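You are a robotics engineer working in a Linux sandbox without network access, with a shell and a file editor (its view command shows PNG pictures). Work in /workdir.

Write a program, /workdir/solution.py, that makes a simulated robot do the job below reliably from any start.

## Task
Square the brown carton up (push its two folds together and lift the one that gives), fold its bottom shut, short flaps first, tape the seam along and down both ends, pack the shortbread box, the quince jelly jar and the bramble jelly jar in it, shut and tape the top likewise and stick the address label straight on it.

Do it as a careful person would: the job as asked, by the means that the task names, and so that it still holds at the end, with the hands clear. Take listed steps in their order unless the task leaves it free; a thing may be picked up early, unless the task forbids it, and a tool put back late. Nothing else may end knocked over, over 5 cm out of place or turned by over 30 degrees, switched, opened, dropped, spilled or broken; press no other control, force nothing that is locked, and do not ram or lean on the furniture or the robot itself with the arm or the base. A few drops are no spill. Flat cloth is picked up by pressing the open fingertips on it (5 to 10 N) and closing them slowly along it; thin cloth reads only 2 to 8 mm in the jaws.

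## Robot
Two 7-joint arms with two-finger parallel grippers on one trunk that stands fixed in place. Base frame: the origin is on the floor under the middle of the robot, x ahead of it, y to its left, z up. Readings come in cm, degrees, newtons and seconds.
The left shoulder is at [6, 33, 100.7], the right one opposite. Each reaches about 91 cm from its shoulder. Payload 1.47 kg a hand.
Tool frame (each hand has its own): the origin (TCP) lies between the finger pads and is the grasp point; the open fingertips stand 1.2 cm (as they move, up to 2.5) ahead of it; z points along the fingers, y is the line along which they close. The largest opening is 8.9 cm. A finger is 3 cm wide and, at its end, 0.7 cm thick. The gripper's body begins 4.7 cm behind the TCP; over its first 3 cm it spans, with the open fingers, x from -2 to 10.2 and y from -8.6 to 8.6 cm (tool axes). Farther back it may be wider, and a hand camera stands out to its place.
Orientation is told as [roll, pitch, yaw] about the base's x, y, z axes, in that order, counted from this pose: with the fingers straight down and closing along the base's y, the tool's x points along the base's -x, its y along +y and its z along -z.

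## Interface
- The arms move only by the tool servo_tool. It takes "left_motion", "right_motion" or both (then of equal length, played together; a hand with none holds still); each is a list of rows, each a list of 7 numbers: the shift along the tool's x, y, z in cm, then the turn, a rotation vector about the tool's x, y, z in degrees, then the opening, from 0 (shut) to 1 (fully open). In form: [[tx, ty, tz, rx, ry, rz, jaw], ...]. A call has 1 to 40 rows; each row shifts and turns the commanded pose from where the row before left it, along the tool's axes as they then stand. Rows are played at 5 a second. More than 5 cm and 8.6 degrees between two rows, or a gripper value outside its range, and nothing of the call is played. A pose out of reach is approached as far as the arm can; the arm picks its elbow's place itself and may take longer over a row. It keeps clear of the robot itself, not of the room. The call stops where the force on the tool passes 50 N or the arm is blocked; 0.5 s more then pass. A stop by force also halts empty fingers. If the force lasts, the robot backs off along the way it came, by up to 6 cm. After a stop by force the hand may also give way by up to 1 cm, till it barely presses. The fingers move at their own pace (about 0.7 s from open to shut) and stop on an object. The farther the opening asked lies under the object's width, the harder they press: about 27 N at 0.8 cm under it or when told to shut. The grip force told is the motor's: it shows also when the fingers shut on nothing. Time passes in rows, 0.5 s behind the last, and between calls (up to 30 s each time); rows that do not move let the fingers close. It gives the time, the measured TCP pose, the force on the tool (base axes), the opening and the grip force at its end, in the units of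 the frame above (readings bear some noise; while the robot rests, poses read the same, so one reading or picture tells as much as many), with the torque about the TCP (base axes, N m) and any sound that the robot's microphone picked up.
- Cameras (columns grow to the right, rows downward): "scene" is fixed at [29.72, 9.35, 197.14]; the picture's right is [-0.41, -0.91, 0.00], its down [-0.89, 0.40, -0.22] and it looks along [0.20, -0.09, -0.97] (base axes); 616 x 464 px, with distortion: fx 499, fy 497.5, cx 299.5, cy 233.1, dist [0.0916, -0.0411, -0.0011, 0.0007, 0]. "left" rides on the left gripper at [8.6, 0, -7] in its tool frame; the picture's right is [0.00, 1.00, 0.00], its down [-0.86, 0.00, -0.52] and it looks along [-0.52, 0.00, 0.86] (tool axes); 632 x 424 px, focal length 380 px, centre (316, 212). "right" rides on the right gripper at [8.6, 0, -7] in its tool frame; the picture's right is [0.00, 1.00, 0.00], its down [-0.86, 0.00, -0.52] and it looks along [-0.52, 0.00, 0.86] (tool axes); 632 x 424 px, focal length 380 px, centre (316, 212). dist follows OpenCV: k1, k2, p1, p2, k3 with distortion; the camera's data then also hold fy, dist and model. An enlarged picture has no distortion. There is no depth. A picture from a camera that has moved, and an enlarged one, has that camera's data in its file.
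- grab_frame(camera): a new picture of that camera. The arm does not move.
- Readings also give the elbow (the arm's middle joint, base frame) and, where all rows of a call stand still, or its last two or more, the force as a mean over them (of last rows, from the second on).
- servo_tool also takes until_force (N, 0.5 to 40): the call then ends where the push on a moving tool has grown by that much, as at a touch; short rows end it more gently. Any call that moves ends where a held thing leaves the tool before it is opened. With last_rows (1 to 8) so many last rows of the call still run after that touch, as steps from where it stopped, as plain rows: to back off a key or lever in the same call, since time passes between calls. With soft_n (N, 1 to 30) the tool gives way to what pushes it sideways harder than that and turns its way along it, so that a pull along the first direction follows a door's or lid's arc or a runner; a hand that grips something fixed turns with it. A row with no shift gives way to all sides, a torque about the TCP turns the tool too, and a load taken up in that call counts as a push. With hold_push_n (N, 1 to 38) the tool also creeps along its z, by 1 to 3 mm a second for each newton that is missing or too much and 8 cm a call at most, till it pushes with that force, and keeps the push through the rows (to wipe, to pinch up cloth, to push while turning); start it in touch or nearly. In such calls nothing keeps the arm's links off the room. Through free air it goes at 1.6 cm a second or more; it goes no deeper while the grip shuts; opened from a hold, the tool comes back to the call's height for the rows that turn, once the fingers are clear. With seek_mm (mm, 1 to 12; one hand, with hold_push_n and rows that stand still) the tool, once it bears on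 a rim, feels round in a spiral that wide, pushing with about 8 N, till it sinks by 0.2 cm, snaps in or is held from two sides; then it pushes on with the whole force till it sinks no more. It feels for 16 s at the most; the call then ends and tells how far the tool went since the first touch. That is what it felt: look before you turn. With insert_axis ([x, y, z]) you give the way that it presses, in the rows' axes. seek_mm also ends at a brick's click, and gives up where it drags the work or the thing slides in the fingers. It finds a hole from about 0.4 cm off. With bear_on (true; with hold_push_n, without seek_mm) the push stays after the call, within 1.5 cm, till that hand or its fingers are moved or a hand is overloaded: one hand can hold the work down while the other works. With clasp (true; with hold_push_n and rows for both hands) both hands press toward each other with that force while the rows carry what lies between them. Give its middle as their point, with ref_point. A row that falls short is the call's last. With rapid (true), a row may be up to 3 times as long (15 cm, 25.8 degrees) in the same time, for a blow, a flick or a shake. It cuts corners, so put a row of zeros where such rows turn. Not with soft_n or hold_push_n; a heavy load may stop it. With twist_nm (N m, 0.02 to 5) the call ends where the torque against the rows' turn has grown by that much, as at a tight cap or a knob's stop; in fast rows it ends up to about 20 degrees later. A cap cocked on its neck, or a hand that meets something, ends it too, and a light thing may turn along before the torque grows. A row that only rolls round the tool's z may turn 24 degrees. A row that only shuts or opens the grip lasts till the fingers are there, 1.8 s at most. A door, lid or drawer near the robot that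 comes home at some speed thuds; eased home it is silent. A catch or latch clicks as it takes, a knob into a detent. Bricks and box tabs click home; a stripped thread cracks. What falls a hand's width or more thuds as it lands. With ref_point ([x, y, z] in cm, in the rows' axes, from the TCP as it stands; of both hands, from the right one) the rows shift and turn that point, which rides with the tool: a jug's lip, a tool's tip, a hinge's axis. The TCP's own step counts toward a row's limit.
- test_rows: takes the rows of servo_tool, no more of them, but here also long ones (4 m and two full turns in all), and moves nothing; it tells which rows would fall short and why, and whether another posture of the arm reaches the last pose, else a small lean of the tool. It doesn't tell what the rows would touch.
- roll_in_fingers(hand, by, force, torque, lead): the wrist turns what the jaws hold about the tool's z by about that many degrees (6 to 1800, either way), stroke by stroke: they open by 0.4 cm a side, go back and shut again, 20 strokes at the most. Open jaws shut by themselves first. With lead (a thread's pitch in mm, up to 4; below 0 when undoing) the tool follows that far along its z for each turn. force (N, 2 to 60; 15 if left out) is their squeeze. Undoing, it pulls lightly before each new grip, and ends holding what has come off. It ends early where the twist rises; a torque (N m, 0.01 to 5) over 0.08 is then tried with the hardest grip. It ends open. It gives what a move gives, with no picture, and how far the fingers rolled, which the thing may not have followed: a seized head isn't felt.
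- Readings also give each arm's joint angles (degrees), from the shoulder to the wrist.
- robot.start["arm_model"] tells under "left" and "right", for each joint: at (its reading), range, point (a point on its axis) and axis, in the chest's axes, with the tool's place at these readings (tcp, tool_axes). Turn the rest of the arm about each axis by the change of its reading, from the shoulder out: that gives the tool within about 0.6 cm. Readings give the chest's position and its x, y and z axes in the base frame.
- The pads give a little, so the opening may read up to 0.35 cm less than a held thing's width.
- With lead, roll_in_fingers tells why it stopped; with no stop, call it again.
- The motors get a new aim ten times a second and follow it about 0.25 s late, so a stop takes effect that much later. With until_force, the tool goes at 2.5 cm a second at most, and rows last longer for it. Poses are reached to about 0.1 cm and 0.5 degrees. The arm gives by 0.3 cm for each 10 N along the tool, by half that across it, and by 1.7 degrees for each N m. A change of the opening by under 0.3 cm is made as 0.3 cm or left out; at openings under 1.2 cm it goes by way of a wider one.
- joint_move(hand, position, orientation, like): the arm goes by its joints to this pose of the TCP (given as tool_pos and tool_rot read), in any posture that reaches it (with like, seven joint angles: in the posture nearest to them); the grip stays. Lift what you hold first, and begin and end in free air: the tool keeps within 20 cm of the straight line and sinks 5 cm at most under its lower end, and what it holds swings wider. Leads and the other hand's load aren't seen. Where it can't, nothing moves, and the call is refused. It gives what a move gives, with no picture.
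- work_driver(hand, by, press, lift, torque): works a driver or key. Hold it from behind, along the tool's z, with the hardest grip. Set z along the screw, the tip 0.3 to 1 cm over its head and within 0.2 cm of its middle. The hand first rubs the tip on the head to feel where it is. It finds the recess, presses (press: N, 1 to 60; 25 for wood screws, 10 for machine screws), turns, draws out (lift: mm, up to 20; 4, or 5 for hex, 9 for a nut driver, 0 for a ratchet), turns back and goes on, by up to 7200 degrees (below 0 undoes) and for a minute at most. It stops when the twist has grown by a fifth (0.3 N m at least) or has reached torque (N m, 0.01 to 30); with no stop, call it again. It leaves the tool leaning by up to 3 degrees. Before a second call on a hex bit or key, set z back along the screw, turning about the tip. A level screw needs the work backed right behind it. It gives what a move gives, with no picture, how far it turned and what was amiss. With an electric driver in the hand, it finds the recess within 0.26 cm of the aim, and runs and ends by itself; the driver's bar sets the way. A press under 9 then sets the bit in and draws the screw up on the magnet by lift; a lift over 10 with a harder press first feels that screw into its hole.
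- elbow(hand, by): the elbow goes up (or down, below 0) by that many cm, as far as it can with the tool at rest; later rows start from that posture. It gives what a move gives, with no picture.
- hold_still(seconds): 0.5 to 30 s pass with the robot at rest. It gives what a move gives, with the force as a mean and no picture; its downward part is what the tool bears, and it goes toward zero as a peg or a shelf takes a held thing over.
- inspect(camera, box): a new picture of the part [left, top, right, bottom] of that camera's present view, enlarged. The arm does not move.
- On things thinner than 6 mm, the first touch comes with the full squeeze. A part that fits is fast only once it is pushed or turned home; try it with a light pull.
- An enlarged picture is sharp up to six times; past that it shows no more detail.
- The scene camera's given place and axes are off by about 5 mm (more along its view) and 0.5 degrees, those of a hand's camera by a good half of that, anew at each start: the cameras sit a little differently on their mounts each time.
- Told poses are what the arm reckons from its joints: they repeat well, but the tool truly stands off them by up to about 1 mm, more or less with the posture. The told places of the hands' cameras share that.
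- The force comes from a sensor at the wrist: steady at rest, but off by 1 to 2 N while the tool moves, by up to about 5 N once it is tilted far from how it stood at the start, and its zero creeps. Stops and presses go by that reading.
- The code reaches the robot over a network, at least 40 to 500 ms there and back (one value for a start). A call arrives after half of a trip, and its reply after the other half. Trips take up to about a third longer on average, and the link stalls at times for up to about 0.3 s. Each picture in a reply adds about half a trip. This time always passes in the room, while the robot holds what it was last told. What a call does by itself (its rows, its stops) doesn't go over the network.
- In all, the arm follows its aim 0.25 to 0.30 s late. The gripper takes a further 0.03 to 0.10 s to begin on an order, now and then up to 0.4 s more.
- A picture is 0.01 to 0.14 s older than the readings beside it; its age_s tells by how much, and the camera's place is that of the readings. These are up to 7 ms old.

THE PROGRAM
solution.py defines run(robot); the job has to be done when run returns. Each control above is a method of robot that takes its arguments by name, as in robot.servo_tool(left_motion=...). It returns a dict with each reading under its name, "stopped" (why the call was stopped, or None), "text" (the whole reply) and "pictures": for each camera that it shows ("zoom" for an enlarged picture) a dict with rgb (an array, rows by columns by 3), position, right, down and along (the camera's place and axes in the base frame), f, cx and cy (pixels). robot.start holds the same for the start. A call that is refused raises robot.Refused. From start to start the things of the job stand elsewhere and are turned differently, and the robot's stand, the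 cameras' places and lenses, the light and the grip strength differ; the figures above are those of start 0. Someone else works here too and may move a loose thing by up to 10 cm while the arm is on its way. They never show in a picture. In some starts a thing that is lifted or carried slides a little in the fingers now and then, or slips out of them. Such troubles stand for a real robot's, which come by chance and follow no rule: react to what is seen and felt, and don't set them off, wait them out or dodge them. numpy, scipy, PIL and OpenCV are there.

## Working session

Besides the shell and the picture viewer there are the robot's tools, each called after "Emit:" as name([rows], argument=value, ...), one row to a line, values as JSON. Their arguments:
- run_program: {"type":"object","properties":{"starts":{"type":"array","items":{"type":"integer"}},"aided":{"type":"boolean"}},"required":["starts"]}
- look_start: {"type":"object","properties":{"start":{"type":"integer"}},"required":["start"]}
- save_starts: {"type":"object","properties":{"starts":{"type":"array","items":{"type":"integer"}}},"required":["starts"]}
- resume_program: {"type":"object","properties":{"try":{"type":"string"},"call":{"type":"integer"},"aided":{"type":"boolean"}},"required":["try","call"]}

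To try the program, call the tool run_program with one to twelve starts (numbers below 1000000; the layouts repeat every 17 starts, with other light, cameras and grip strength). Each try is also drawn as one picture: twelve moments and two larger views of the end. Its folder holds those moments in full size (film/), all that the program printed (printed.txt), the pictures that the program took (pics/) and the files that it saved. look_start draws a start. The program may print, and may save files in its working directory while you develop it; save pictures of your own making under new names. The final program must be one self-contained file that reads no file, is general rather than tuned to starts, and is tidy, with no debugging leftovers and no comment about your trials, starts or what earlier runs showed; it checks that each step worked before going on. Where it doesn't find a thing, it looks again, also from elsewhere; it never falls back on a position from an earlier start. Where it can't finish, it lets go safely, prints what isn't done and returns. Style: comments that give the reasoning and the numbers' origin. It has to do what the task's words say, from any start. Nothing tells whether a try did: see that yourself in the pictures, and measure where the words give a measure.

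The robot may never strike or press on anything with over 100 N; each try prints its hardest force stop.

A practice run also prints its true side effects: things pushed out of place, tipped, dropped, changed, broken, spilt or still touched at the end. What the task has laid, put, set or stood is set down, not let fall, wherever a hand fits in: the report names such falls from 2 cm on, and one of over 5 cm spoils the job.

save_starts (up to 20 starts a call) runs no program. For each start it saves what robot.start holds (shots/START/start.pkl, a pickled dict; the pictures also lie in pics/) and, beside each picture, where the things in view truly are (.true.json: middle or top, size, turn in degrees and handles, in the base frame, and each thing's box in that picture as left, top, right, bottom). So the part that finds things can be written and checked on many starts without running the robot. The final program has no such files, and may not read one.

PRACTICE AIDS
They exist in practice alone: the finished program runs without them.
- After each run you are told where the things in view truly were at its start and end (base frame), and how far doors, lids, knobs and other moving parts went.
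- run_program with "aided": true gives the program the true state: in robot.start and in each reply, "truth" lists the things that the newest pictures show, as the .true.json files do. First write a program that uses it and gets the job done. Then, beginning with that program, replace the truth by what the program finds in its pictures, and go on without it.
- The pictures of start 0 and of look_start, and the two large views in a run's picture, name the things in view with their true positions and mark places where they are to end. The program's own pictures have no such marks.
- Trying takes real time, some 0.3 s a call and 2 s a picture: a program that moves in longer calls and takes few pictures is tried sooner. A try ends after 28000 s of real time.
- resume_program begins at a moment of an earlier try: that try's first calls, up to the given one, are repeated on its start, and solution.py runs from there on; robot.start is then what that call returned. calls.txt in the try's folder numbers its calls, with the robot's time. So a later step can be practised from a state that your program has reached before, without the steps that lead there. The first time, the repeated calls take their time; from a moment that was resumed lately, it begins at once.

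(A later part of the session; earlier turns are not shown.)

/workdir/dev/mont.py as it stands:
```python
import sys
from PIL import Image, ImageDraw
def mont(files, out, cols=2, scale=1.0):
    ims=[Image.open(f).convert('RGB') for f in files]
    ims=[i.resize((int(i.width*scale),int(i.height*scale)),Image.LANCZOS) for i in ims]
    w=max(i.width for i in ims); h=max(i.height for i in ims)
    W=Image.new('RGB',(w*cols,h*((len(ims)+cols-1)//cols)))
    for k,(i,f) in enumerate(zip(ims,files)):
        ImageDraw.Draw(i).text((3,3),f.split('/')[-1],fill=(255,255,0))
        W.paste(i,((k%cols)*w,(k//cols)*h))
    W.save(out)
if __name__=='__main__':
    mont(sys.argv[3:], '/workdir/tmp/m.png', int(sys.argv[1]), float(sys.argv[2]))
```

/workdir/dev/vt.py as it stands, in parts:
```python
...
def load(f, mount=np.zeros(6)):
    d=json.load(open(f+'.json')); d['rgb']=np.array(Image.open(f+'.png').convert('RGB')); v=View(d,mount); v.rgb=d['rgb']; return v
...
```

```bash
cd /workdir && src/gl2 128 | grep -v -E "find_gun|put_back" | head -80
```

```text
   FIT red lv5.0 [] -> [72.0, -26.5] 31.0 [] m0.00
   FIT gun lv5.3 [-90.0, 22.0, 5.0] -> [61.91, -36.64] -16.3 [-90.3, 33.0, 5.5] m0.55
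   FIT gun lv5.3 [-90.0, 0.0, 5.0] -> [60.24, -36.05] -17.0 [-89.4, -1.6, 5.5] m0.45
   FIT gun lv5.6 [-90.0, -48.0, 6.0] -> [63.64, -37.42] -18.3 [-93.3, -39.7, 5.8] m0.44
   FIT gun lv5.9 [90.0, 7.0, 6.0] -> [61.84, -36.66] -16.4 [90.6, 14.8, 5.9] m0.43
   FIT gun lv6.1 [90.0, -20.0, 6.0] -> [61.85, -36.6] -17.2 [91.9, -39.5, 6.1] m0.45
   FIT gun lv5.3 [-90.0, 22.0, 5.0] -> [61.75, -36.9] -15.1 [-93.0, 33.5, 5.6] m0.41
617 [1365] move_fallen_gun:1659 R 61.8,-36.9,104.2 F 0,1,-0 w8.9 j 43,28,-62,83,25,84,175
618 [1367] move_fallen_gun:1660 R 61.7,-37.0,92.2 F 0,0,0 w8.9 j 44,32,-59,99,29,67,172
619 [1371] move_fallen_gun:1661 R 61.8,-37.0,82.3 F 0,1,3 w8.9 j 41,40,-53,104,38,55,167
620 [1373] move_fallen_gun:1662 R 61.8,-36.9,82.4 F 1,1,5 w6.0 j 40,40,-53,104,38,55,166
621 [1378] lower:1595 R 65.8,-28.1,84.9 F 0,0,-4 w5.8 j 5,61,-27,49,47,105,126
622 [1380] lower:1596 R 67.7,-28.3,82.1 F -0,0,-0 w5.8 j -3,75,-15,25,41,109,134 right hand out of reach, approached as far as the arm can: row 10 (row 10: the arm is str
   FIT red lv5.0 [] -> [56.04, -36.99] 12.9 [] m0.92
   FIT red lv5.0 [] -> [56.1, -36.74] 12.1 [] m0.98
   FIT red lv5.0 [] -> [56.07, -36.73] 11.9 [] m0.98
634 [1403] pick_gun:1711 R 58.7,-36.2,84.1 F -0,0,-0 w5.4 j 22,22,-27,113,13,48,155
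635 [1407] pick_gun:1712 R 58.8,-36.1,77.1 F 0,0,0 w5.4 j 19,30,-24,114,18,40,152
636 [1408] pick_gun:1713 R 58.7,-36.1,77.2 F 1,0,0 w2.2 j 19,30,-24,114,18,40,152
   HANDLE [2.2, -2.38, 8.7] [-6.4, 1.8, 0.2, 3.0, 0.1, 0.3]
638 [1417] pick_gun:1719 R 70.0,-31.7,98.3 F -0,0,-4 w2.2 j 23,19,-28,130,-16,-31,19
   HANDLE [3.59, -2.55, 8.7] [-6.5, 1.7, 0.2, 2.8, -0.1, 0.2]
640 [1426] return_gun:1760 R 65.4,-36.3,78.3 F 0,0,-4 w2.2 j 7,39,-12,94,9,50,166
641 [1428] return_gun:1761 R 65.4,-36.1,77.2 F 0,0,-3 w2.2 j 7,39,-12,96,10,46,166 stopped in row 6 (right hand) TOUCH
642 [1430] return_gun:1763 R 65.4,-36.1,77.2 F 0,0,-0 w5.3 j 7,39,-12,96,10,46,166
643 [1431] return_gun:1764 R 65.3,-36.0,99.1 F 0,0,-1 w5.3 j 9,25,-16,81,7,76,168
644 [1436] return_gun:1765 R 55.0,-30.9,106.0 F 0,0,-0 w5.3 j 1,2,1,99,-0,79,2
   FIT red lv5.0 [] -> [62.68, -36.49] 4.2 [] m1.00
==== ok
```

```bash
cd /workdir && python - <<'EOF'
import json, glob
for p in sorted(glob.glob('runs/128_start235/v*.json')):
    t = {x['name']: x for x in json.load(open(p))['truth'] or []}
    g, l, c = t.get('red tape gun'), t.get('address label'), t.get('brown carton')
    print(p[-15:-5], g and (g['centre'], g['handles'], g['yaw'], g['tilt']), '| L', l and (l['centre'], l['yaw']))
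EOF
D=runs/128_start235; python dev/mont.py 3 0.7 $(ls $D/v*.png | head -6)
```

```text
v607_right ([58.4, -36.0, 78.1], [[50.0, -33.7, 74.3]], -15.0, 90) | L ([82.7, -65.5, 74.0], -32.0)
v609_right ([58.4, -36.0, 78.1], [[50.0, -33.7, 74.3]], -15.0, 90) | L ([82.7, -65.5, 74.0], -32.0)
v612_right ([58.4, -36.0, 78.1], [[50.0, -33.7, 74.3]], -15.0, 90) | L ([82.7, -65.5, 74.0], -32.0)
v615_right ([58.4, -36.0, 78.1], [[50.0, -33.7, 74.3]], -15.0, 90) | L ([82.7, -65.5, 74.0], -32.0)
v628_right ([64.6, -33.0, 76.9], [[55.8, -36.6, 76.9]], 12.0, 0) | L ([82.7, -65.5, 74.0], -32.0)
v630_right ([64.6, -33.0, 76.9], [[55.8, -36.6, 76.9]], 12.0, 0) | L ([82.7, -65.5, 74.0], -32.0)
v633_right ([64.6, -33.0, 76.9], [[55.8, -36.6, 76.9]], 12.0, 0) | L ([82.7, -65.5, 74.0], -32.0)
v637_right ([64.6, -33.0, 76.9], [[55.8, -36.7, 76.9]], 12.0, 0) | L ([82.7, -65.5, 74.0], -32.0)
v639_right ([67.3, -33.4, 92.4], [[71.5, -31.6, 100.7]], -179.0, 63) | L ([82.7, -65.5, 74.0], -32.0)
v647_right ([71.6, -33.8, 76.9], [[62.4, -36.3, 76.9]], 5.0, 0) | L ([82.7, -65.5, 74.0], -32.0)
```

View /workdir/tmp/m.png

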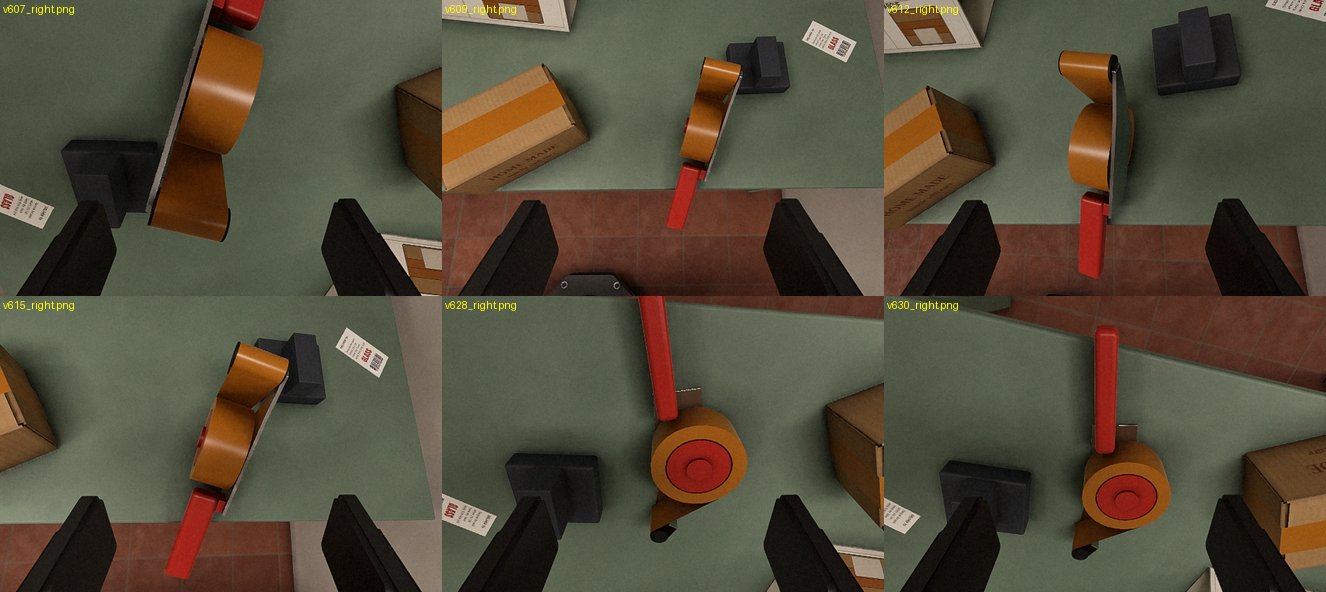

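```bash
cd /workdir && src/mk final && cp -r src tmp/src_129 && awk 'length>120' solution.py; python - <<'EOF'
import ast, re, collections
s = open('/workdir/solution.py').read(); t = ast.parse(s)
words = collections.Counter(re.findall(r'\w+', s))
names = [n.name for n in ast.walk(t) if isinstance(n, (ast.FunctionDef, ast.ClassDef))] + [n.id for n in ast.walk(t) if isinstance(n, ast.Name) and isinstance(n.ctx, ast.Store)]
print('once only:', sorted({n for n in names if words[n] < 2}))
for f in ast.walk(t):
    if isinstance(f, ast.FunctionDef):
        st = {n.id for n in ast.walk(f) if isinstance(n, ast.Name) and isinstance(n.ctx, ast.Store)} | {a.arg for a in f.args.args}
        ld = {n.id for n in ast.walk(f) if isinstance(n, ast.Name) and isinstance(n.ctx, ast.Load)}
        if st - ld - {'_', 'self'}: print(f.name, st - ld)
print(re.findall(r'(?i).*\b(?:trial|run \d|start \d|debug|todo|earlier run)\b.*', s))
EOF
sed -n '/def find_gun/,/def pick_gun/p' solution.py
```

```text
once only: ['run']
['        trial = {id(m): values[own + 6 * k:own + 6 * k + 6] for k, m in enumerate(mounts)}', '        return [view.project(corners, trial.get(id(view.mount))) for view in views]']
    def find_gun(self):
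        """Brings the right hand over the gun and finds it from there, until it stays where it was seen."""
        for _ in range(4):
            before = self.gun
            way, joints = gun_way(before, before)
            self.arms.travel("right", shifted(way[0], UP * 20 + way[0].axes[:, 0] * 4, 1), joints)
            found = find([self.picture("right")], GUN, self.table, before.at, before.yaw, 14, 40)
            if found.match > GOOD_MATCH:
                self.gun = found
            else:
                self.search_gun()
            if self.astray(self.gun):
                hub = self.gun.at + turn(UP, self.gun.yaw) @ HUB
                views = self.look(right=camera_at(hub + vec(-8, -4, 30), hub))
                self.fetch_gun(find(views, GUN, self.table, self.gun.at, self.gun.yaw, 8, 30), HUB)
                raise Setback("the tape gun is out of its lane")
            if self.gun is found and flat_distance(found.at, before.at) < 2 and abs(wrap(found.yaw - before.yaw)) < 10:
                return
        raise Setback("the tape gun does not stay in its place")

    def search_gun(self):
        """Finds the gun however it has fallen, first from afar and then from near, and has it lie flat.

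        Its steel plate hides a part of it from most sides, so even a true fit matches poorly.
        """
        for views in self.overviews("tape gun", "right"):
            gun = find_fallen_gun(views, self.table, vec(WORK_X + 8, views[0].eye[1]), 40)
            if gun.match > 0.15:
                views = [self.look(right=camera_at(gun.at + vec(-9, y, 38), gun.at + UP * 5))[0] for y in (-9, 7)]
                gun = find_fallen_gun(views, self.table, gun.at, 12)
                if gun.match > 0.3:
                    break
        roll, pitch, _ = gun.form
        if abs(roll) < 45:
            self.gun = gun._replace(at=gun.at - turn(UP, gun.yaw)[:, :2] @ HUB[:2])
        elif roll > 135:
            self.raise_gun_handle(gun)
        elif roll < 0 and pitch < -35:
            self.lower_gun_by_tail(gun)
        else:
            self.lay_gun_flat(gun)

    def lane_place(self, yaw):
        """Where a gun at that yaw is brought. It is turned the shorter way, so its handle may end at the back."""
        home = self.gun_home or self.gun
        offset = vec(-2.5, 0, 0) if cosd(yaw - home.yaw) > 0 else vec(13.5, 3.5, 0)  # both are within reach
        return home._replace(at=home.at + offset, yaw=yaw + wrap(home.yaw - yaw, 180))

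    def lay_gun_flat(self, gun):
        """Takes a gun that stands on its edge by its roll, and sets it down in its lane, tilted onto its plate.

        It topples from a tilt of 25 degrees on; its pitch then becomes a turn.
        """
        arms, (roll, pitch, height) = self.arms, gun.form
        side, held, tilt = np.sign(roll), UP * (height + 2.5), 38
        place = self.lane_place(gun.yaw + side * pitch)
        yaw = place.yaw - side * pitch
        plate = heading(yaw + side * 90)
        # It topples about this edge, and follows the withdrawing fingers a little.
        edge = place.at + turn(UP, place.yaw)[:, :2] @ HUB[:2] - plate * (height + 2.5)
        grasp, _ = leant("right", Pose(gun.at + held, frame(-UP, -heading(gun.yaw)), 1))  # the camera over the handle
        tipped = turn(np.cross(UP, plate), tilt)
        end = Pose(edge + tipped @ (held - plate * 2.5), tipped @ turn(UP, yaw - gun.yaw) @ grasp.axes)

        def lower():
            way = [pose._replace(at=vec(*pose.at[:2], grasp.at[2] + 9)) for pose in (arms.aim["right"], end)]
            arms.go("right", *[within_reach("right", pose) for pose in (*way, shifted(end, UP * 3))], step=2, swing=6)
            arms.go("right", shifted(end, -UP * 2), step=0.4, touch=4)
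        # The last joint begins on the side of its range where it has to end; the tilt turns it by half as much.
        gain = side * tilt / 2
        spin = wrap(bearing(gun.at - SHOULDER["right"]) - yaw - 180 + gain) - gain + yaw - gun.yaw
        self.move_fallen_gun(grasp, spin, 5.7, lower, place)  # the roll with the plate behind it

    def lower_gun_by_tail(self, gun):
        """Takes a gun that has its handle in the air end-on, turns it as it hangs, and lays it in its lane.

        Its nose rests on the table as the tail sinks, and it swivels in the jaws by the last 30 degrees.
        """
        arms, (roll, pitch, height) = self.arms, gun.form
        place = self.lane_place((self.gun_home or self.gun).yaw)
        along, side, face = gun_axes(gun.yaw, roll, pitch)
        held = 15  # behind the hub; the tail then stays 1 cm short of the hand's body
        grasp, _ = leant("right", Pose(gun.at + UP * height - along * held - side * HUB[1], frame(along, face), 0.8))
        nose, length = place.at + heading(place.yaw) * GUN_LENGTH, GUN_LENGTH - HUB[0] + held

        def lower():
            here, spin = arms.aim["right"], arms.last["right_joint angles"][-1]
            yaw = wrap(bearing(here.axes[:, 0]) + spin) - spin  # counted so that the turn unwinds the last joint
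            start, end = (vec(*at[:2], self.table + length + 3) for at in (here.at, place.at + X * 6))
            way = [Pose(start + (end - start) * s, rpy(0, 0, 180 + yaw + (place.yaw - yaw) * s)) for s in (0, 0.5, 1)]
            way += [Pose(nose - heading(place.yaw) * length * cosd(slope) + UP * (3 + length * sind(slope)),
                         rpy(0, min(60, 90 - slope), 180 + place.yaw)) for slope in (72, 58, 44, 30, 15, 1)]
            arms.go("right", *[within_reach("right", pose) for pose in way], step=1.5, swing=5)
        spin = wrap(bearing(grasp.at - SHOULDER["right"]) - bearing(face))
        self.move_fallen_gun(grasp, spin, HANDLE_WIDTH, lower, place)

    def raise_gun_handle(self, gun):
        """Takes up a gun that lies on its face in the usual way, and stands it on its roll and roller.

        That is the first quarter turn. The hand ends nearly level, slanting out between the carton
        and the label.
        """
        arms, home, hub = self.arms, self.gun_home or self.gun, HUB * (1, -1, 1)
        gun = gun._replace(at=gun.at - turn(UP, gun.yaw)[:, :2] @ hub[:2])
        if self.astray(gun):
            self.fetch_gun(gun, hub)
            return
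        way, joints = gun_way(gun, home)
        along, side, face = gun_axes(-32, -96, -48)
        held = HUB[0] - GUN_LENGTH - NOSE[0]  # behind the hub
        end = Pose(vec(WORK_X + 7, home.at[1] + 3.5, self.table + 5.6) - along * held - side * HUB[1],
                   frame(face, -along))
        way[-1:] = shifted(end, UP * 8), shifted(end, UP * 2.5)

        def lower():
            arms.go("right", *way[nearest_turn(way, arms.aim["right"]):], step=3)
            arms.go("right", shifted(end, -UP), step=0.4, touch=4)
        self.move_fallen_gun(way[0], joints[-1], HANDLE_WIDTH, lower, home)

    def move_fallen_gun(self, grasp, spin, width, lower, place):
        """Grips it at grasp, with the last joint turned by about spin, lowers it to that place and lets go."""
        arms = self.arms

        def put_back():
            lower()
            arms.carrying, self.gun = None, place
            arms.grip("right", 0.8)
            back = shifted(arms.aim["right"], -arms.aim["right"].axes[:, 2] * 7)
            arms.go("right", within_reach("right", back), step=1)
            arms.go("right", within_reach("right", shifted(back, UP * 16)))
        arms.travel("right", shifted(grasp, UP * 22), reaching_down(bearing(grasp.at - SHOULDER["right"]), spin))
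        arms.go("right", within_reach("right", shifted(grasp, -grasp.axes[:, 2] * 10)))
        arms.go("right", grasp, step=0.7, touch=4)  # as deep as the plate lets the fingers go
        arms.grip("right", 0)
        if abs(arms.width("right") - width) > 0.9:
            arms.grip("right", 1)
            raise Setback("the fingers missed the fallen tape gun")
        arms.carrying, self.put_back = "right", put_back
        put_back()

    def astray(self, gun):
        """Whether the gun has fallen beyond upright reach, or too near the carton or the label for the hand."""
        home = self.gun_home
        if not home:
            return False
        ends = gun.at, gun.at + heading(gun.yaw) * GUN_LENGTH
        off_lane = any(abs(y - home.at[1] - 2.5) > (10 if x > 76 else 5.5) for x, y, _ in ends)  # both end at x 74
        return off_lane or beyond_reach("right", gun_way(gun, home)[0][0]) > 1

    def fetch_gun(self, gun, hub):
        """Slides the gun into its lane under two fingertips on its hub, where its weight is."""
        arms, self.gun = self.arms, self.lane_place(gun.yaw)
        start, end = (place.at + turn(UP, place.yaw) @ hub for place in (gun, self.gun))
        spin = self.gun.yaw - gun.yaw
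        # Friction turns it only while it slides, by about 3 degrees a cm, so it is jogged to and fro.
        spots = [start] + [end + vec(-3, -4, 0), end] * (1 + int(abs(spin) / 25))
        # The hand leans away from the carton, or toward the shoulder if its reach needs that. Both
        # fingertips have to be level either way: the roll overhangs the plate, and one alone tips it.
        yaw, lean = bearing(start - self.carton.at), -10
        if beyond_reach("right", Pose(start + UP * 3, rpy(0, lean, 180 + yaw))):
            yaw = bearing(start - SHOULDER["right"])
            lean = 5 + leant("right", Pose(start + UP * 3, rpy(0, 0, 180 + yaw)))[1]

        def station(k, up):
            axes = rpy(0, lean, 180 + yaw + spin * k / (len(spots) - 1))
            middle = spots[k] + UP * up + axes[:, 0] * math.copysign(HALF_FINGER, lean)
            return within_reach("right", tips_at(middle, axes, 0.55))
        arms.travel("right", station(0, 20))
        arms.approach(right=[station(0, 8), station(0, 1)], step=1)
        depth = arms.press("right", UP, 14, arms.force("right")) - 1
        arms.go("right", *[station(k, -depth) for k in range(len(spots))], step=1, swing=4)
        arms.go("right", within_reach("right", shifted(arms.aim["right"], UP * 20)))

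    def pick_gun(self):
```

Emit:
run_program(starts=[236,237,238,239,240,241,242,243,244,245,246,247])

```text
start 236: the program ran to its end; ended at 1634 s after 660 calls; force stops 0; side effects: none; picture: runs/129_start236/film.png
truly, at the start (base frame, cm): shortbread box middle [74.0, 40.6, 76.2], turned 155.0 degrees; brown carton inside top [65.7, 22.0, 80.3], turned -120.0 degrees; quince jelly jar middle [59.2, 42.4, 77.0], turned -111.0 degrees; bramble jelly jar middle [63.5, 53.9, 77.0], turned 61.0 degrees; address label middle [73.9, -29.9, 81.5], turned -111.0 degrees; brown carton right bottom flap middle [54.6, 9.3, 74.4], turned to -0.0 degrees (shut 90.0, open 0.0); brown carton right wall middle [60.9, 5.7, 74.4], turned to 2.0 degrees (shut 90.0, open 0.0); brown carton back bottom flap middle [56.5, 13.4, 75.0], turned to 0.0 degrees (shut 90.0, open 0.0); brown carton back wall middle [63.2, 9.6, 75.0], turned to 178.0 degrees (shut 90.0, open 0.0); brown carton right top flap middle [67.2, 2.1, 74.4], turned to -0.0 degrees (shut 90.0, open 0.0); brown carton back top flap middle [69.8, 5.8, 75.0], turned to 0.0 degrees (shut 90.0, open 0.0); red tape gun middle [71.9, -13.8, 76.9], turned 5.0 degrees; brown carton front bottom flap middle [62.5, 23.8, 74.2], turned to 0.0 degrees (shut 90.0, open 0.0); brown carton front top flap middle [75.8, 16.2, 74.2], turned to 0.0 degrees (shut 90.0, open 0.0); brown carton left bottom flap middle [65.1, 27.5, 74.8], turned to 0.0 degrees (shut 90.0, open 0.0); brown carton left wall middle [71.4, 23.9, 74.8], turned to 2.0 degrees (shut 90.0, open 0.0)
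truly, at the end (base frame, cm): brown carton middle [67.8, 14.6, 78.7], turned -90.0 degrees; address label middle [58.6, 14.4, 83.5], turned -1.0 degrees; brown carton left top flap middle [61.6, 22.2, 82.9], turned to 89.7 degrees (shut 90.0, open 0.0); brown carton back top flap middle [58.5, 14.6, 83.3], turned to 90.1 degrees (shut 90.0, open 0.0); brown carton left wall middle [61.6, 25.3, 78.7], turned to 89.7 degrees (shut 90.0, open 0.0); brown carton front top flap middle [64.7, 14.6, 83.3], turned to 90.1 degrees (shut 90.0, open 0.0); brown carton back wall middle [55.4, 14.6, 78.7], turned to 90.3 degrees (shut 90.0, open 0.0); brown carton right top flap middle [61.5, 7.0, 82.9], turned to 89.7 degrees (shut 90.0, open 0.0); label stand middle [76.4, -30.9, 77.7], turned -111.0 degrees; brown carton right wall middle [61.5, 3.9, 78.7], turned to 89.7 degrees (shut 90.0, open 0.0); red tape gun middle [71.9, -13.9, 76.9], turned 5.0 degrees
truly, parts that move: brown carton right bottom flap turns from 90 (shut) to 0 (open) degrees: -0 at the start, -0 to 113.2 on the way, 89.6 at the end; brown carton right wall turns from 90 (shut) to 0 (open) degrees: 2 at the start, 2 to 89.9 on the way, 89.7 at the end; brown carton back bottom flap turns from 90 (shut) to 0 (open) degrees: 0 at the start, 0 to 91.3 on the way, 90 at the end; brown carton back wall turns from 90 (shut) to 0 (open) degrees: 178 at the start, 45 to 178 on the way, 90.3 at the end; brown carton right top flap turns from 90 (shut) to 0 (open) degrees: -0 at the start, -2.7 to 113.4 on the way, 89.7 at the end; brown carton back top flap turns from 90 (shut) to 0 (open) degrees: 0 at the start, -2 to 90.5 on the way, 90.1 at the end; brown carton front bottom flap turns from 90 (shut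) to 0 (open) degrees: 0 at the start, 0 to 90.5 on the way, 90 at the end; brown carton front top flap turns from 90 (shut) to 0 (open) degrees: 0 at the start, -0.4 to 91.7 on the way, 90.1 at the end
The carton is packed, taped and labelled.

start 237: the program ran to its end; ended at 1754 s after 801 calls; force stops 0; side effects: none; picture: runs/129_start237/film.png
truly, at the start (base frame, cm): brown carton middle [64.0, -14.7, 74.2], turned -119.0 degrees; shortbread box middle [64.9, 14.6, 76.2], turned -12.0 degrees; brown carton inside top [60.5, -12.8, 80.3], turned -119.0 degrees; quince jelly jar middle [68.5, 5.4, 77.0], turned -150.0 degrees; bramble jelly jar middle [69.6, 27.0, 77.0], turned -109.0 degrees; address label middle [59.7, -60.7, 81.5], turned -87.0 degrees; brown carton back bottom flap middle [51.5, -21.4, 75.0], turned to 0.0 degrees (shut 90.0, open 0.0); brown carton left bottom flap middle [59.9, -7.2, 74.8], turned to 0.0 degrees (shut 90.0, open 0.0); brown carton back wall middle [58.1, -25.2, 75.0], turned to 178.0 degrees (shut 90.0, open 0.0); brown carton front bottom flap middle [57.3, -11.0, 74.2], turned to 0.0 degrees (shut 90.0, open 0.0); brown carton left wall middle [66.2, -10.8, 74.8], turned to 2.0 degrees (shut 90.0, open 0.0); brown carton back top flap middle [64.7, -28.9, 75.0], turned to 0.0 degrees (shut 90.0, open 0.0)
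truly, at the end (base frame, cm): brown carton middle [67.9, -5.0, 78.7], turned -90.0 degrees; address label middle [58.7, -5.3, 83.5], turned -1.0 degrees; brown carton right top flap middle [61.6, -12.6, 82.9], turned to 89.8 degrees (shut 90.0, open 0.0); brown carton right wall middle [61.6, -15.7, 78.7], turned to 89.7 degrees (shut 90.0, open 0.0); brown carton back top flap middle [58.6, -5.0, 83.3], turned to 90.1 degrees (shut 90.0, open 0.0); brown carton front top flap middle [64.8, -5.0, 83.3], turned to 90.2 degrees (shut 90.0, open 0.0); red tape gun middle [72.0, -43.8, 76.9], turned 5.0 degrees; brown carton left top flap middle [61.8, 2.6, 82.9], turned to 89.8 degrees (shut 90.0, open 0.0); brown carton back wall middle [55.5, -5.0, 78.7], turned to 90.3 degrees (shut 90.0, open 0.0); brown carton left wall middle [61.8, 5.7, 78.7], turned to 89.7 degrees (shut 90.0, open 0.0); label stand middle [62.4, -60.6, 77.7], turned -87.0 degrees
truly, parts that move: brown carton back bottom flap turns from 90 (shut) to 0 (open) degrees: 0 at the start, 0 to 91.7 on the way, 90 at the end; brown carton left bottom flap turns from 90 (shut) to 0 (open) degrees: 0 at the start, 0 to 113.7 on the way, 89.6 at the end; brown carton back wall turns from 90 (shut) to 0 (open) degrees: 178 at the start, 45 to 178 on the way, 90.3 at the end; brown carton front bottom flap turns from 90 (shut) to 0 (open) degrees: 0 at the start, 0 to 90.5 on the way, 90 at the end; brown carton left wall turns from 90 (shut) to 0 (open) degrees: 2 at the start, 2 to 135 on the way, 89.7 at the end; brown carton back top flap turns from 90 (shut) to 0 (open) degrees: 0 at the start, -2.3 to 90.5 on the way, 90.1 at the end; brown carton front top flap turns from 90 (shut) to 0 (open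) degrees: 0 at the start, -0.3 to 91.9 on the way, 90.2 at the end; brown carton left top flap turns from 90 (shut) to 0 (open) degrees: 0 at the start, -3.5 to 113.1 on the way, 89.8 at the end
The carton is packed, taped and labelled.

start 238: the program ran to its end; ended at 1510 s after 637 calls; force stops 0; side effects: none; picture: runs/129_start238/film.png
truly, at the start (base frame, cm): brown carton middle [69.4, 10.8, 74.2], turned -93.0 degrees; shortbread box middle [64.6, 41.2, 76.2], turned -163.0 degrees; brown carton inside top [65.5, 11.0, 80.3], turned -93.0 degrees; quince jelly jar middle [55.6, 31.9, 77.0], turned -65.0 degrees; bramble jelly jar middle [71.6, 27.9, 77.0], turned -4.0 degrees; address label middle [62.9, -43.2, 81.5], turned -75.0 degrees; brown carton right bottom flap middle [61.4, -5.4, 74.4], turned to -0.0 degrees (shut 90.0, open 0.0); brown carton back bottom flap middle [61.3, -0.9, 75.0], turned to 0.0 degrees (shut 90.0, open 0.0); brown carton back wall middle [68.9, -1.2, 75.0], turned to 178.0 degrees (shut 90.0, open 0.0); brown carton front bottom flap middle [61.8, 11.1, 74.2], turned to 0.0 degrees (shut 90.0, open 0.0); red tape gun middle [71.9, -23.8, 76.9], turned 5.0 degrees; brown carton left bottom flap middle [62.4, 15.6, 74.8], turned to 0.0 degrees (shut 90.0, open 0.0); brown carton back top flap middle [76.5, -1.5, 75.0], turned to 0.0 degrees (shut 90.0, open 0.0)
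truly, at the end (base frame, cm): brown carton middle [67.9, 4.5, 78.7], turned -90.0 degrees; address label middle [58.7, 4.6, 83.5], turned -1.0 degrees; brown carton left top flap middle [61.8, 12.2, 82.9], turned to 89.7 degrees (shut 90.0, open 0.0); brown carton left wall middle [61.8, 15.2, 78.7], turned to 89.8 degrees (shut 90.0, open 0.0); label stand middle [65.5, -42.5, 77.7], turned -75.0 degrees; brown carton back top flap middle [58.6, 4.6, 83.3], turned to 90.1 degrees (shut 90.0, open 0.0); red tape gun middle [72.5, -23.7, 76.9], turned 4.0 degrees; brown carton front top flap middle [64.9, 4.5, 83.3], turned to 90.1 degrees (shut 90.0, open 0.0); brown carton right top flap middle [61.7, -3.1, 82.9], turned to 89.7 degrees (shut 90.0, open 0.0); brown carton right wall middle [61.6, -6.1, 78.7], turned to 89.8 degrees (shut 90.0, open 0.0); brown carton back wall middle [55.6, 4.6, 78.7], turned to 90.2 degrees (shut 90.0, open 0.0)
truly, parts that move: brown carton right bottom flap turns from 90 (shut) to 0 (open) degrees: -0 at the start, -0 to 113.8 on the way, 89.6 at the end; brown carton back bottom flap turns from 90 (shut) to 0 (open) degrees: 0 at the start, 0 to 91.8 on the way, 90 at the end; brown carton back wall turns from 90 (shut) to 0 (open) degrees: 178 at the start, 45 to 178 on the way, 90.2 at the end; brown carton front bottom flap turns from 90 (shut) to 0 (open) degrees: 0 at the start, 0 to 90.5 on the way, 90 at the end; brown carton left bottom flap turns from 90 (shut) to 0 (open) degrees: 0 at the start, 0 to 113.9 on the way, 89.6 at the end; brown carton back top flap turns from 90 (shut) to 0 (open) degrees: 0 at the start, -4.8 to 90.5 on the way, 90.1 at the end; brown carton left wall turns from 90 (shut) to 0 (open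) degrees: 2 at the start, 2 to 135 on the way, 89.8 at the end; brown carton left top flap turns from 90 (shut) to 0 (open) degrees: 0 at the start, -2.7 to 114.4 on the way, 89.7 at the end
The carton is packed, taped and labelled.

start 239: the program ran to its end; ended at 1492 s after 671 calls; force stops 0; side effects: none; picture: runs/129_start239/film.png
truly, at the start (base frame, cm): brown carton middle [61.6, 18.0, 74.2], turned -82.0 degrees; shortbread box middle [65.6, 47.2, 76.2], turned 8.0 degrees; brown carton inside top [57.7, 17.4, 80.3], turned -82.0 degrees; quince jelly jar middle [61.3, 36.7, 77.0], turned 139.0 degrees; bramble jelly jar middle [77.8, 28.8, 77.0], turned 150.0 degrees; address label middle [61.9, -36.2, 81.5], turned -78.0 degrees; brown carton left bottom flap middle [53.8, 21.4, 74.8], turned to 0.0 degrees (shut 90.0, open 0.0); brown carton back bottom flap middle [55.7, 5.0, 75.0], turned to 0.0 degrees (shut 90.0, open 0.0); brown carton left wall middle [60.9, 22.4, 74.8], turned to 2.0 degrees (shut 90.0, open 0.0); brown carton back wall middle [63.2, 6.1, 75.0], turned to 178.0 degrees (shut 90.0, open 0.0); brown carton front bottom flap middle [54.0, 16.9, 74.2], turned to 0.0 degrees (shut 90.0, open 0.0); brown carton left top flap middle [68.1, 23.4, 74.8], turned to 0.0 degrees (shut 90.0, open 0.0); red tape gun middle [71.9, -18.8, 76.9], turned 5.0 degrees; brown carton back top flap middle [70.8, 7.1, 75.0], turned to 0.0 degrees (shut 90.0, open 0.0); brown carton front top flap middle [69.1, 19.0, 74.2], turned to 0.0 degrees (shut 90.0, open 0.0); label stand middle [64.5, -35.6, 77.7], turned -78.0 degrees
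truly, at the end (base frame, cm): brown carton middle [67.9, 9.7, 78.7], turned -90.0 degrees; address label middle [58.7, 9.6, 83.5], turned 0.0 degrees; brown carton left top flap middle [61.8, 17.3, 82.9], turned to 89.7 degrees (shut 90.0, open 0.0); brown carton left wall middle [61.7, 20.4, 78.7], turned to 89.7 degrees (shut 90.0, open 0.0); label stand middle [64.5, -35.6, 77.7], turned -78.0 degrees; brown carton back top flap middle [58.6, 9.7, 83.3], turned to 90.1 degrees (shut 90.0, open 0.0); brown carton front top flap middle [64.9, 9.7, 83.3], turned to 90.1 degrees (shut 90.0, open 0.0); brown carton back wall middle [55.6, 9.7, 78.7], turned to 90.3 degrees (shut 90.0, open 0.0); red tape gun middle [72.0, -18.8, 76.9], turned 5.0 degrees; brown carton right top flap middle [61.7, 2.1, 82.9], turned to 89.7 degrees (shut 90.0, open 0.0); brown carton right wall middle [61.7, -1.0, 78.7], turned to 89.7 degrees (shut 90.0, open 0.0)
truly, parts that move: brown carton left bottom flap turns from 90 (shut) to 0 (open) degrees: 0 at the start, 0 to 114.7 on the way, 89.6 at the end; brown carton back bottom flap turns from 90 (shut) to 0 (open) degrees: 0 at the start, 0 to 91.4 on the way, 90 at the end; brown carton left wall turns from 90 (shut) to 0 (open) degrees: 2 at the start, 2 to 135 on the way, 89.7 at the end; brown carton back wall turns from 90 (shut) to 0 (open) degrees: 178 at the start, 45 to 178 on the way, 90.3 at the end; brown carton front bottom flap turns from 90 (shut) to 0 (open) degrees: 0 at the start, 0 to 90.5 on the way, 90 at the end; brown carton left top flap turns from 90 (shut) to 0 (open) degrees: 0 at the start, -3.1 to 114.5 on the way, 89.7 at the end; brown carton back top flap turns from 90 (shut) to 0 (open) degrees: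 0 at the start, -4.4 to 90.4 on the way, 90.1 at the end; brown carton front top flap turns from 90 (shut) to 0 (open) degrees: 0 at the start, 0 to 91.8 on the way, 90.1 at the end
The carton is packed, taped and labelled.

start 240: the program ran to its end; ended at 1409 s after 658 calls; force stops 0; side effects: none; picture: runs/129_start240/film.png
truly, at the start (base frame, cm): brown carton middle [59.8, 9.5, 74.2], turned -94.0 degrees; shortbread box middle [62.1, 31.8, 76.2], turned -88.0 degrees; brown carton inside top [55.9, 9.8, 80.3], turned -94.0 degrees; quince jelly jar middle [70.6, 38.7, 77.0], turned -37.0 degrees; bramble jelly jar middle [71.6, 25.7, 77.0], turned 85.0 degrees; address label middle [65.9, -41.1, 81.5], turned -65.0 degrees; brown carton back bottom flap middle [51.3, -1.9, 75.0], turned to 0.0 degrees (shut 90.0, open 0.0); brown carton left bottom flap middle [52.9, 14.6, 74.8], turned to 0.0 degrees (shut 90.0, open 0.0); brown carton back wall middle [58.9, -2.4, 75.0], turned to 178.0 degrees (shut 90.0, open 0.0); brown carton front bottom flap middle [52.2, 10.1, 74.2], turned to 0.0 degrees (shut 90.0, open 0.0); brown carton left wall middle [60.2, 14.0, 74.8], turned to 2.0 degrees (shut 90.0, open 0.0); brown carton back top flap middle [66.5, -3.0, 75.0], turned to 0.0 degrees (shut 90.0, open 0.0)
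truly, at the end (base frame, cm): brown carton middle [68.0, 4.5, 78.7], turned -90.0 degrees; address label middle [58.8, 4.2, 83.5], turned 0.0 degrees; brown carton left top flap middle [61.7, 12.0, 82.9], turned to 89.8 degrees (shut 90.0, open 0.0); brown carton left wall middle [61.7, 15.1, 78.7], turned to 89.8 degrees (shut 90.0, open 0.0); label stand middle [68.4, -40.0, 77.7], turned -65.0 degrees; brown carton back top flap middle [58.7, 4.4, 83.3], turned to 90.2 degrees (shut 90.0, open 0.0); red tape gun middle [72.0, -23.9, 76.9], turned 4.0 degrees; brown carton front top flap middle [64.9, 4.5, 83.3], turned to 90.2 degrees (shut 90.0, open 0.0); brown carton right top flap middle [61.8, -3.2, 82.9], turned to 89.8 degrees (shut 90.0, open 0.0); brown carton right wall middle [61.9, -6.3, 78.7], turned to 89.8 degrees (shut 90.0, open 0.0); brown carton back wall middle [55.6, 4.4, 78.7], turned to 90.2 degrees (shut 90.0, open 0.0)
truly, parts that move: brown carton back bottom flap turns from 90 (shut) to 0 (open) degrees: 0 at the start, 0 to 91.3 on the way, 90 at the end; brown carton left bottom flap turns from 90 (shut) to 0 (open) degrees: 0 at the start, 0 to 113.9 on the way, 89.6 at the end; brown carton back wall turns from 90 (shut) to 0 (open) degrees: 178 at the start, 45 to 178 on the way, 90.2 at the end; brown carton front bottom flap turns from 90 (shut) to 0 (open) degrees: 0 at the start, 0 to 90.5 on the way, 90 at the end; brown carton left wall turns from 90 (shut) to 0 (open) degrees: 2 at the start, 2 to 135 on the way, 89.8 at the end; brown carton back top flap turns from 90 (shut) to 0 (open) degrees: 0 at the start, -4.4 to 90.5 on the way, 90.2 at the end; brown carton left top flap turns from 90 (shut) to 0 (open) degrees: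 0 at the start, -1.5 to 114.2 on the way, 89.8 at the end; brown carton front top flap turns from 90 (shut) to 0 (open) degrees: 0 at the start, -0.4 to 91.9 on the way, 90.2 at the end
The carton is packed, taped and labelled.

start 241: the program ran to its end; ended at 1518 s after 644 calls; force stops 0; side effects: none; picture: runs/129_start241/film.png
truly, at the start (base frame, cm): shortbread box middle [72.4, 39.2, 76.2], turned 94.0 degrees; brown carton inside top [61.7, 8.0, 80.3], turned -107.0 degrees; quince jelly jar middle [64.6, 28.5, 77.0], turned -107.0 degrees; bramble jelly jar middle [76.4, 27.5, 77.0], turned -69.0 degrees; address label middle [65.5, -38.3, 81.5], turned -100.0 degrees; brown carton right bottom flap middle [53.7, -6.7, 74.4], turned to -0.0 degrees (shut 90.0, open 0.0); brown carton back bottom flap middle [54.6, -2.3, 75.0], turned to 0.0 degrees (shut 90.0, open 0.0); brown carton left bottom flap middle [59.9, 13.3, 74.8], turned to 0.0 degrees (shut 90.0, open 0.0); brown carton back wall middle [61.9, -4.6, 75.0], turned to 178.0 degrees (shut 90.0, open 0.0); brown carton front bottom flap middle [58.2, 9.1, 74.2], turned to 0.0 degrees (shut 90.0, open 0.0); brown carton back top flap middle [69.2, -6.8, 75.0], turned to 0.0 degrees (shut 90.0, open 0.0); brown carton left wall middle [66.8, 11.2, 74.8], turned to 2.0 degrees (shut 90.0, open 0.0); red tape gun middle [71.9, -23.8, 76.9], turned 5.0 degrees
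truly, at the end (base frame, cm): brown carton middle [67.8, 4.7, 78.7], turned -90.0 degrees; address label middle [58.7, 4.3, 83.5], turned 0.0 degrees; brown carton left top flap middle [61.6, 12.3, 82.9], turned to 89.7 degrees (shut 90.0, open 0.0); brown carton left wall middle [61.6, 15.4, 78.7], turned to 89.7 degrees (shut 90.0, open 0.0); label stand middle [68.1, -38.8, 77.7], turned -100.0 degrees; brown carton back top flap middle [58.5, 4.7, 83.3], turned to 90.1 degrees (shut 90.0, open 0.0); red tape gun middle [72.1, -23.8, 76.9], turned 4.0 degrees; brown carton front top flap middle [64.7, 4.7, 83.3], turned to 90.1 degrees (shut 90.0, open 0.0); brown carton right top flap middle [61.6, -2.9, 82.9], turned to 89.7 degrees (shut 90.0, open 0.0); brown carton right wall middle [61.6, -6.0, 78.7], turned to 89.7 degrees (shut 90.0, open 0.0); brown carton back wall middle [55.4, 4.7, 78.7], turned to 90.3 degrees (shut 90.0, open 0.0)
truly, parts that move: brown carton right bottom flap turns from 90 (shut) to 0 (open) degrees: -0 at the start, -0 to 114 on the way, 89.6 at the end; brown carton back bottom flap turns from 90 (shut) to 0 (open) degrees: 0 at the start, 0 to 91.7 on the way, 90 at the end; brown carton left bottom flap turns from 90 (shut) to 0 (open) degrees: 0 at the start, 0 to 114.5 on the way, 89.6 at the end; brown carton back wall turns from 90 (shut) to 0 (open) degrees: 178 at the start, 45 to 178 on the way, 90.3 at the end; brown carton front bottom flap turns from 90 (shut) to 0 (open) degrees: 0 at the start, 0 to 90.5 on the way, 90 at the end; brown carton back top flap turns from 90 (shut) to 0 (open) degrees: 0 at the start, -3.5 to 90.5 on the way, 90.1 at the end; brown carton left wall turns from 90 (shut) to 0 (open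) degrees: 2 at the start, 2 to 135 on the way, 89.7 at the end; brown carton left top flap turns from 90 (shut) to 0 (open) degrees: 0 at the start, -3.2 to 114.3 on the way, 89.7 at the end
The carton is packed, taped and labelled.

start 242: the program ran to its end; ended at 1516 s after 644 calls; force stops 0; side effects: none; picture: runs/129_start242/film.png
truly, at the start (base frame, cm): shortbread box middle [66.1, 31.8, 76.2], turned 108.0 degrees; brown carton inside top [57.2, 10.7, 80.3], turned -94.0 degrees; quince jelly jar middle [80.0, 28.0, 77.0], turned -91.0 degrees; bramble jelly jar middle [63.0, 46.3, 77.0], turned 30.0 degrees; address label middle [70.8, -40.8, 81.5], turned -74.0 degrees; brown carton back bottom flap middle [52.6, -1.0, 75.0], turned to 0.0 degrees (shut 90.0, open 0.0); brown carton back wall middle [60.3, -1.6, 75.0], turned to 178.0 degrees (shut 90.0, open 0.0); brown carton back top flap middle [67.9, -2.1, 75.0], turned to 0.0 degrees (shut 90.0, open 0.0); brown carton front bottom flap middle [53.5, 11.0, 74.2], turned to 0.0 degrees (shut 90.0, open 0.0); brown carton left bottom flap middle [54.3, 15.4, 74.8], turned to 0.0 degrees (shut 90.0, open 0.0); red tape gun middle [71.9, -23.8, 76.9], turned 5.0 degrees; brown carton left wall middle [61.5, 14.9, 74.8], turned to 2.0 degrees (shut 90.0, open 0.0); brown carton front top flap middle [68.8, 9.8, 74.2], turned to 0.0 degrees (shut 90.0, open 0.0); brown carton left top flap middle [68.7, 14.3, 74.8], turned to 0.0 degrees (shut 90.0, open 0.0)
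truly, at the end (base frame, cm): brown carton middle [67.8, 4.7, 78.7], turned -90.0 degrees; address label middle [58.5, 4.5, 83.5], turned 0.0 degrees; brown carton left top flap middle [61.6, 12.2, 82.9], turned to 89.7 degrees (shut 90.0, open 0.0); brown carton left wall middle [61.5, 15.3, 78.7], turned to 89.7 degrees (shut 90.0, open 0.0); brown carton back top flap middle [58.5, 4.6, 83.3], turned to 90.1 degrees (shut 90.0, open 0.0); label stand middle [73.4, -40.1, 77.7], turned -74.0 degrees; red tape gun middle [72.1, -23.7, 76.9], turned 4.0 degrees; brown carton front top flap middle [64.7, 4.6, 83.3], turned to 90.1 degrees (shut 90.0, open 0.0); brown carton right top flap middle [61.6, -3.0, 82.9], turned to 89.7 degrees (shut 90.0, open 0.0); brown carton right wall middle [61.6, -6.1, 78.7], turned to 89.7 degrees (shut 90.0, open 0.0); brown carton back wall middle [55.4, 4.6, 78.7], turned to 90.3 degrees (shut 90.0, open 0.0)
truly, parts that move: brown carton back bottom flap turns from 90 (shut) to 0 (open) degrees: 0 at the start, 0 to 91.6 on the way, 90 at the end; brown carton back wall turns from 90 (shut) to 0 (open) degrees: 178 at the start, 45 to 178 on the way, 90.3 at the end; brown carton back top flap turns from 90 (shut) to 0 (open) degrees: 0 at the start, -1.6 to 90.5 on the way, 90.1 at the end; brown carton front bottom flap turns from 90 (shut) to 0 (open) degrees: 0 at the start, 0 to 90.5 on the way, 90 at the end; brown carton left bottom flap turns from 90 (shut) to 0 (open) degrees: 0 at the start, 0 to 114.2 on the way, 89.6 at the end; brown carton left wall turns from 90 (shut) to 0 (open) degrees: 2 at the start, 2 to 135 on the way, 89.7 at the end; brown carton front top flap turns from 90 (shut) to 0 (open) degrees: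 0 at the start, 0 to 91.9 on the way, 90.1 at the end; brown carton left top flap turns from 90 (shut) to 0 (open) degrees: 0 at the start, -2.2 to 114 on the way, 89.7 at the end
The carton is packed, taped and labelled.

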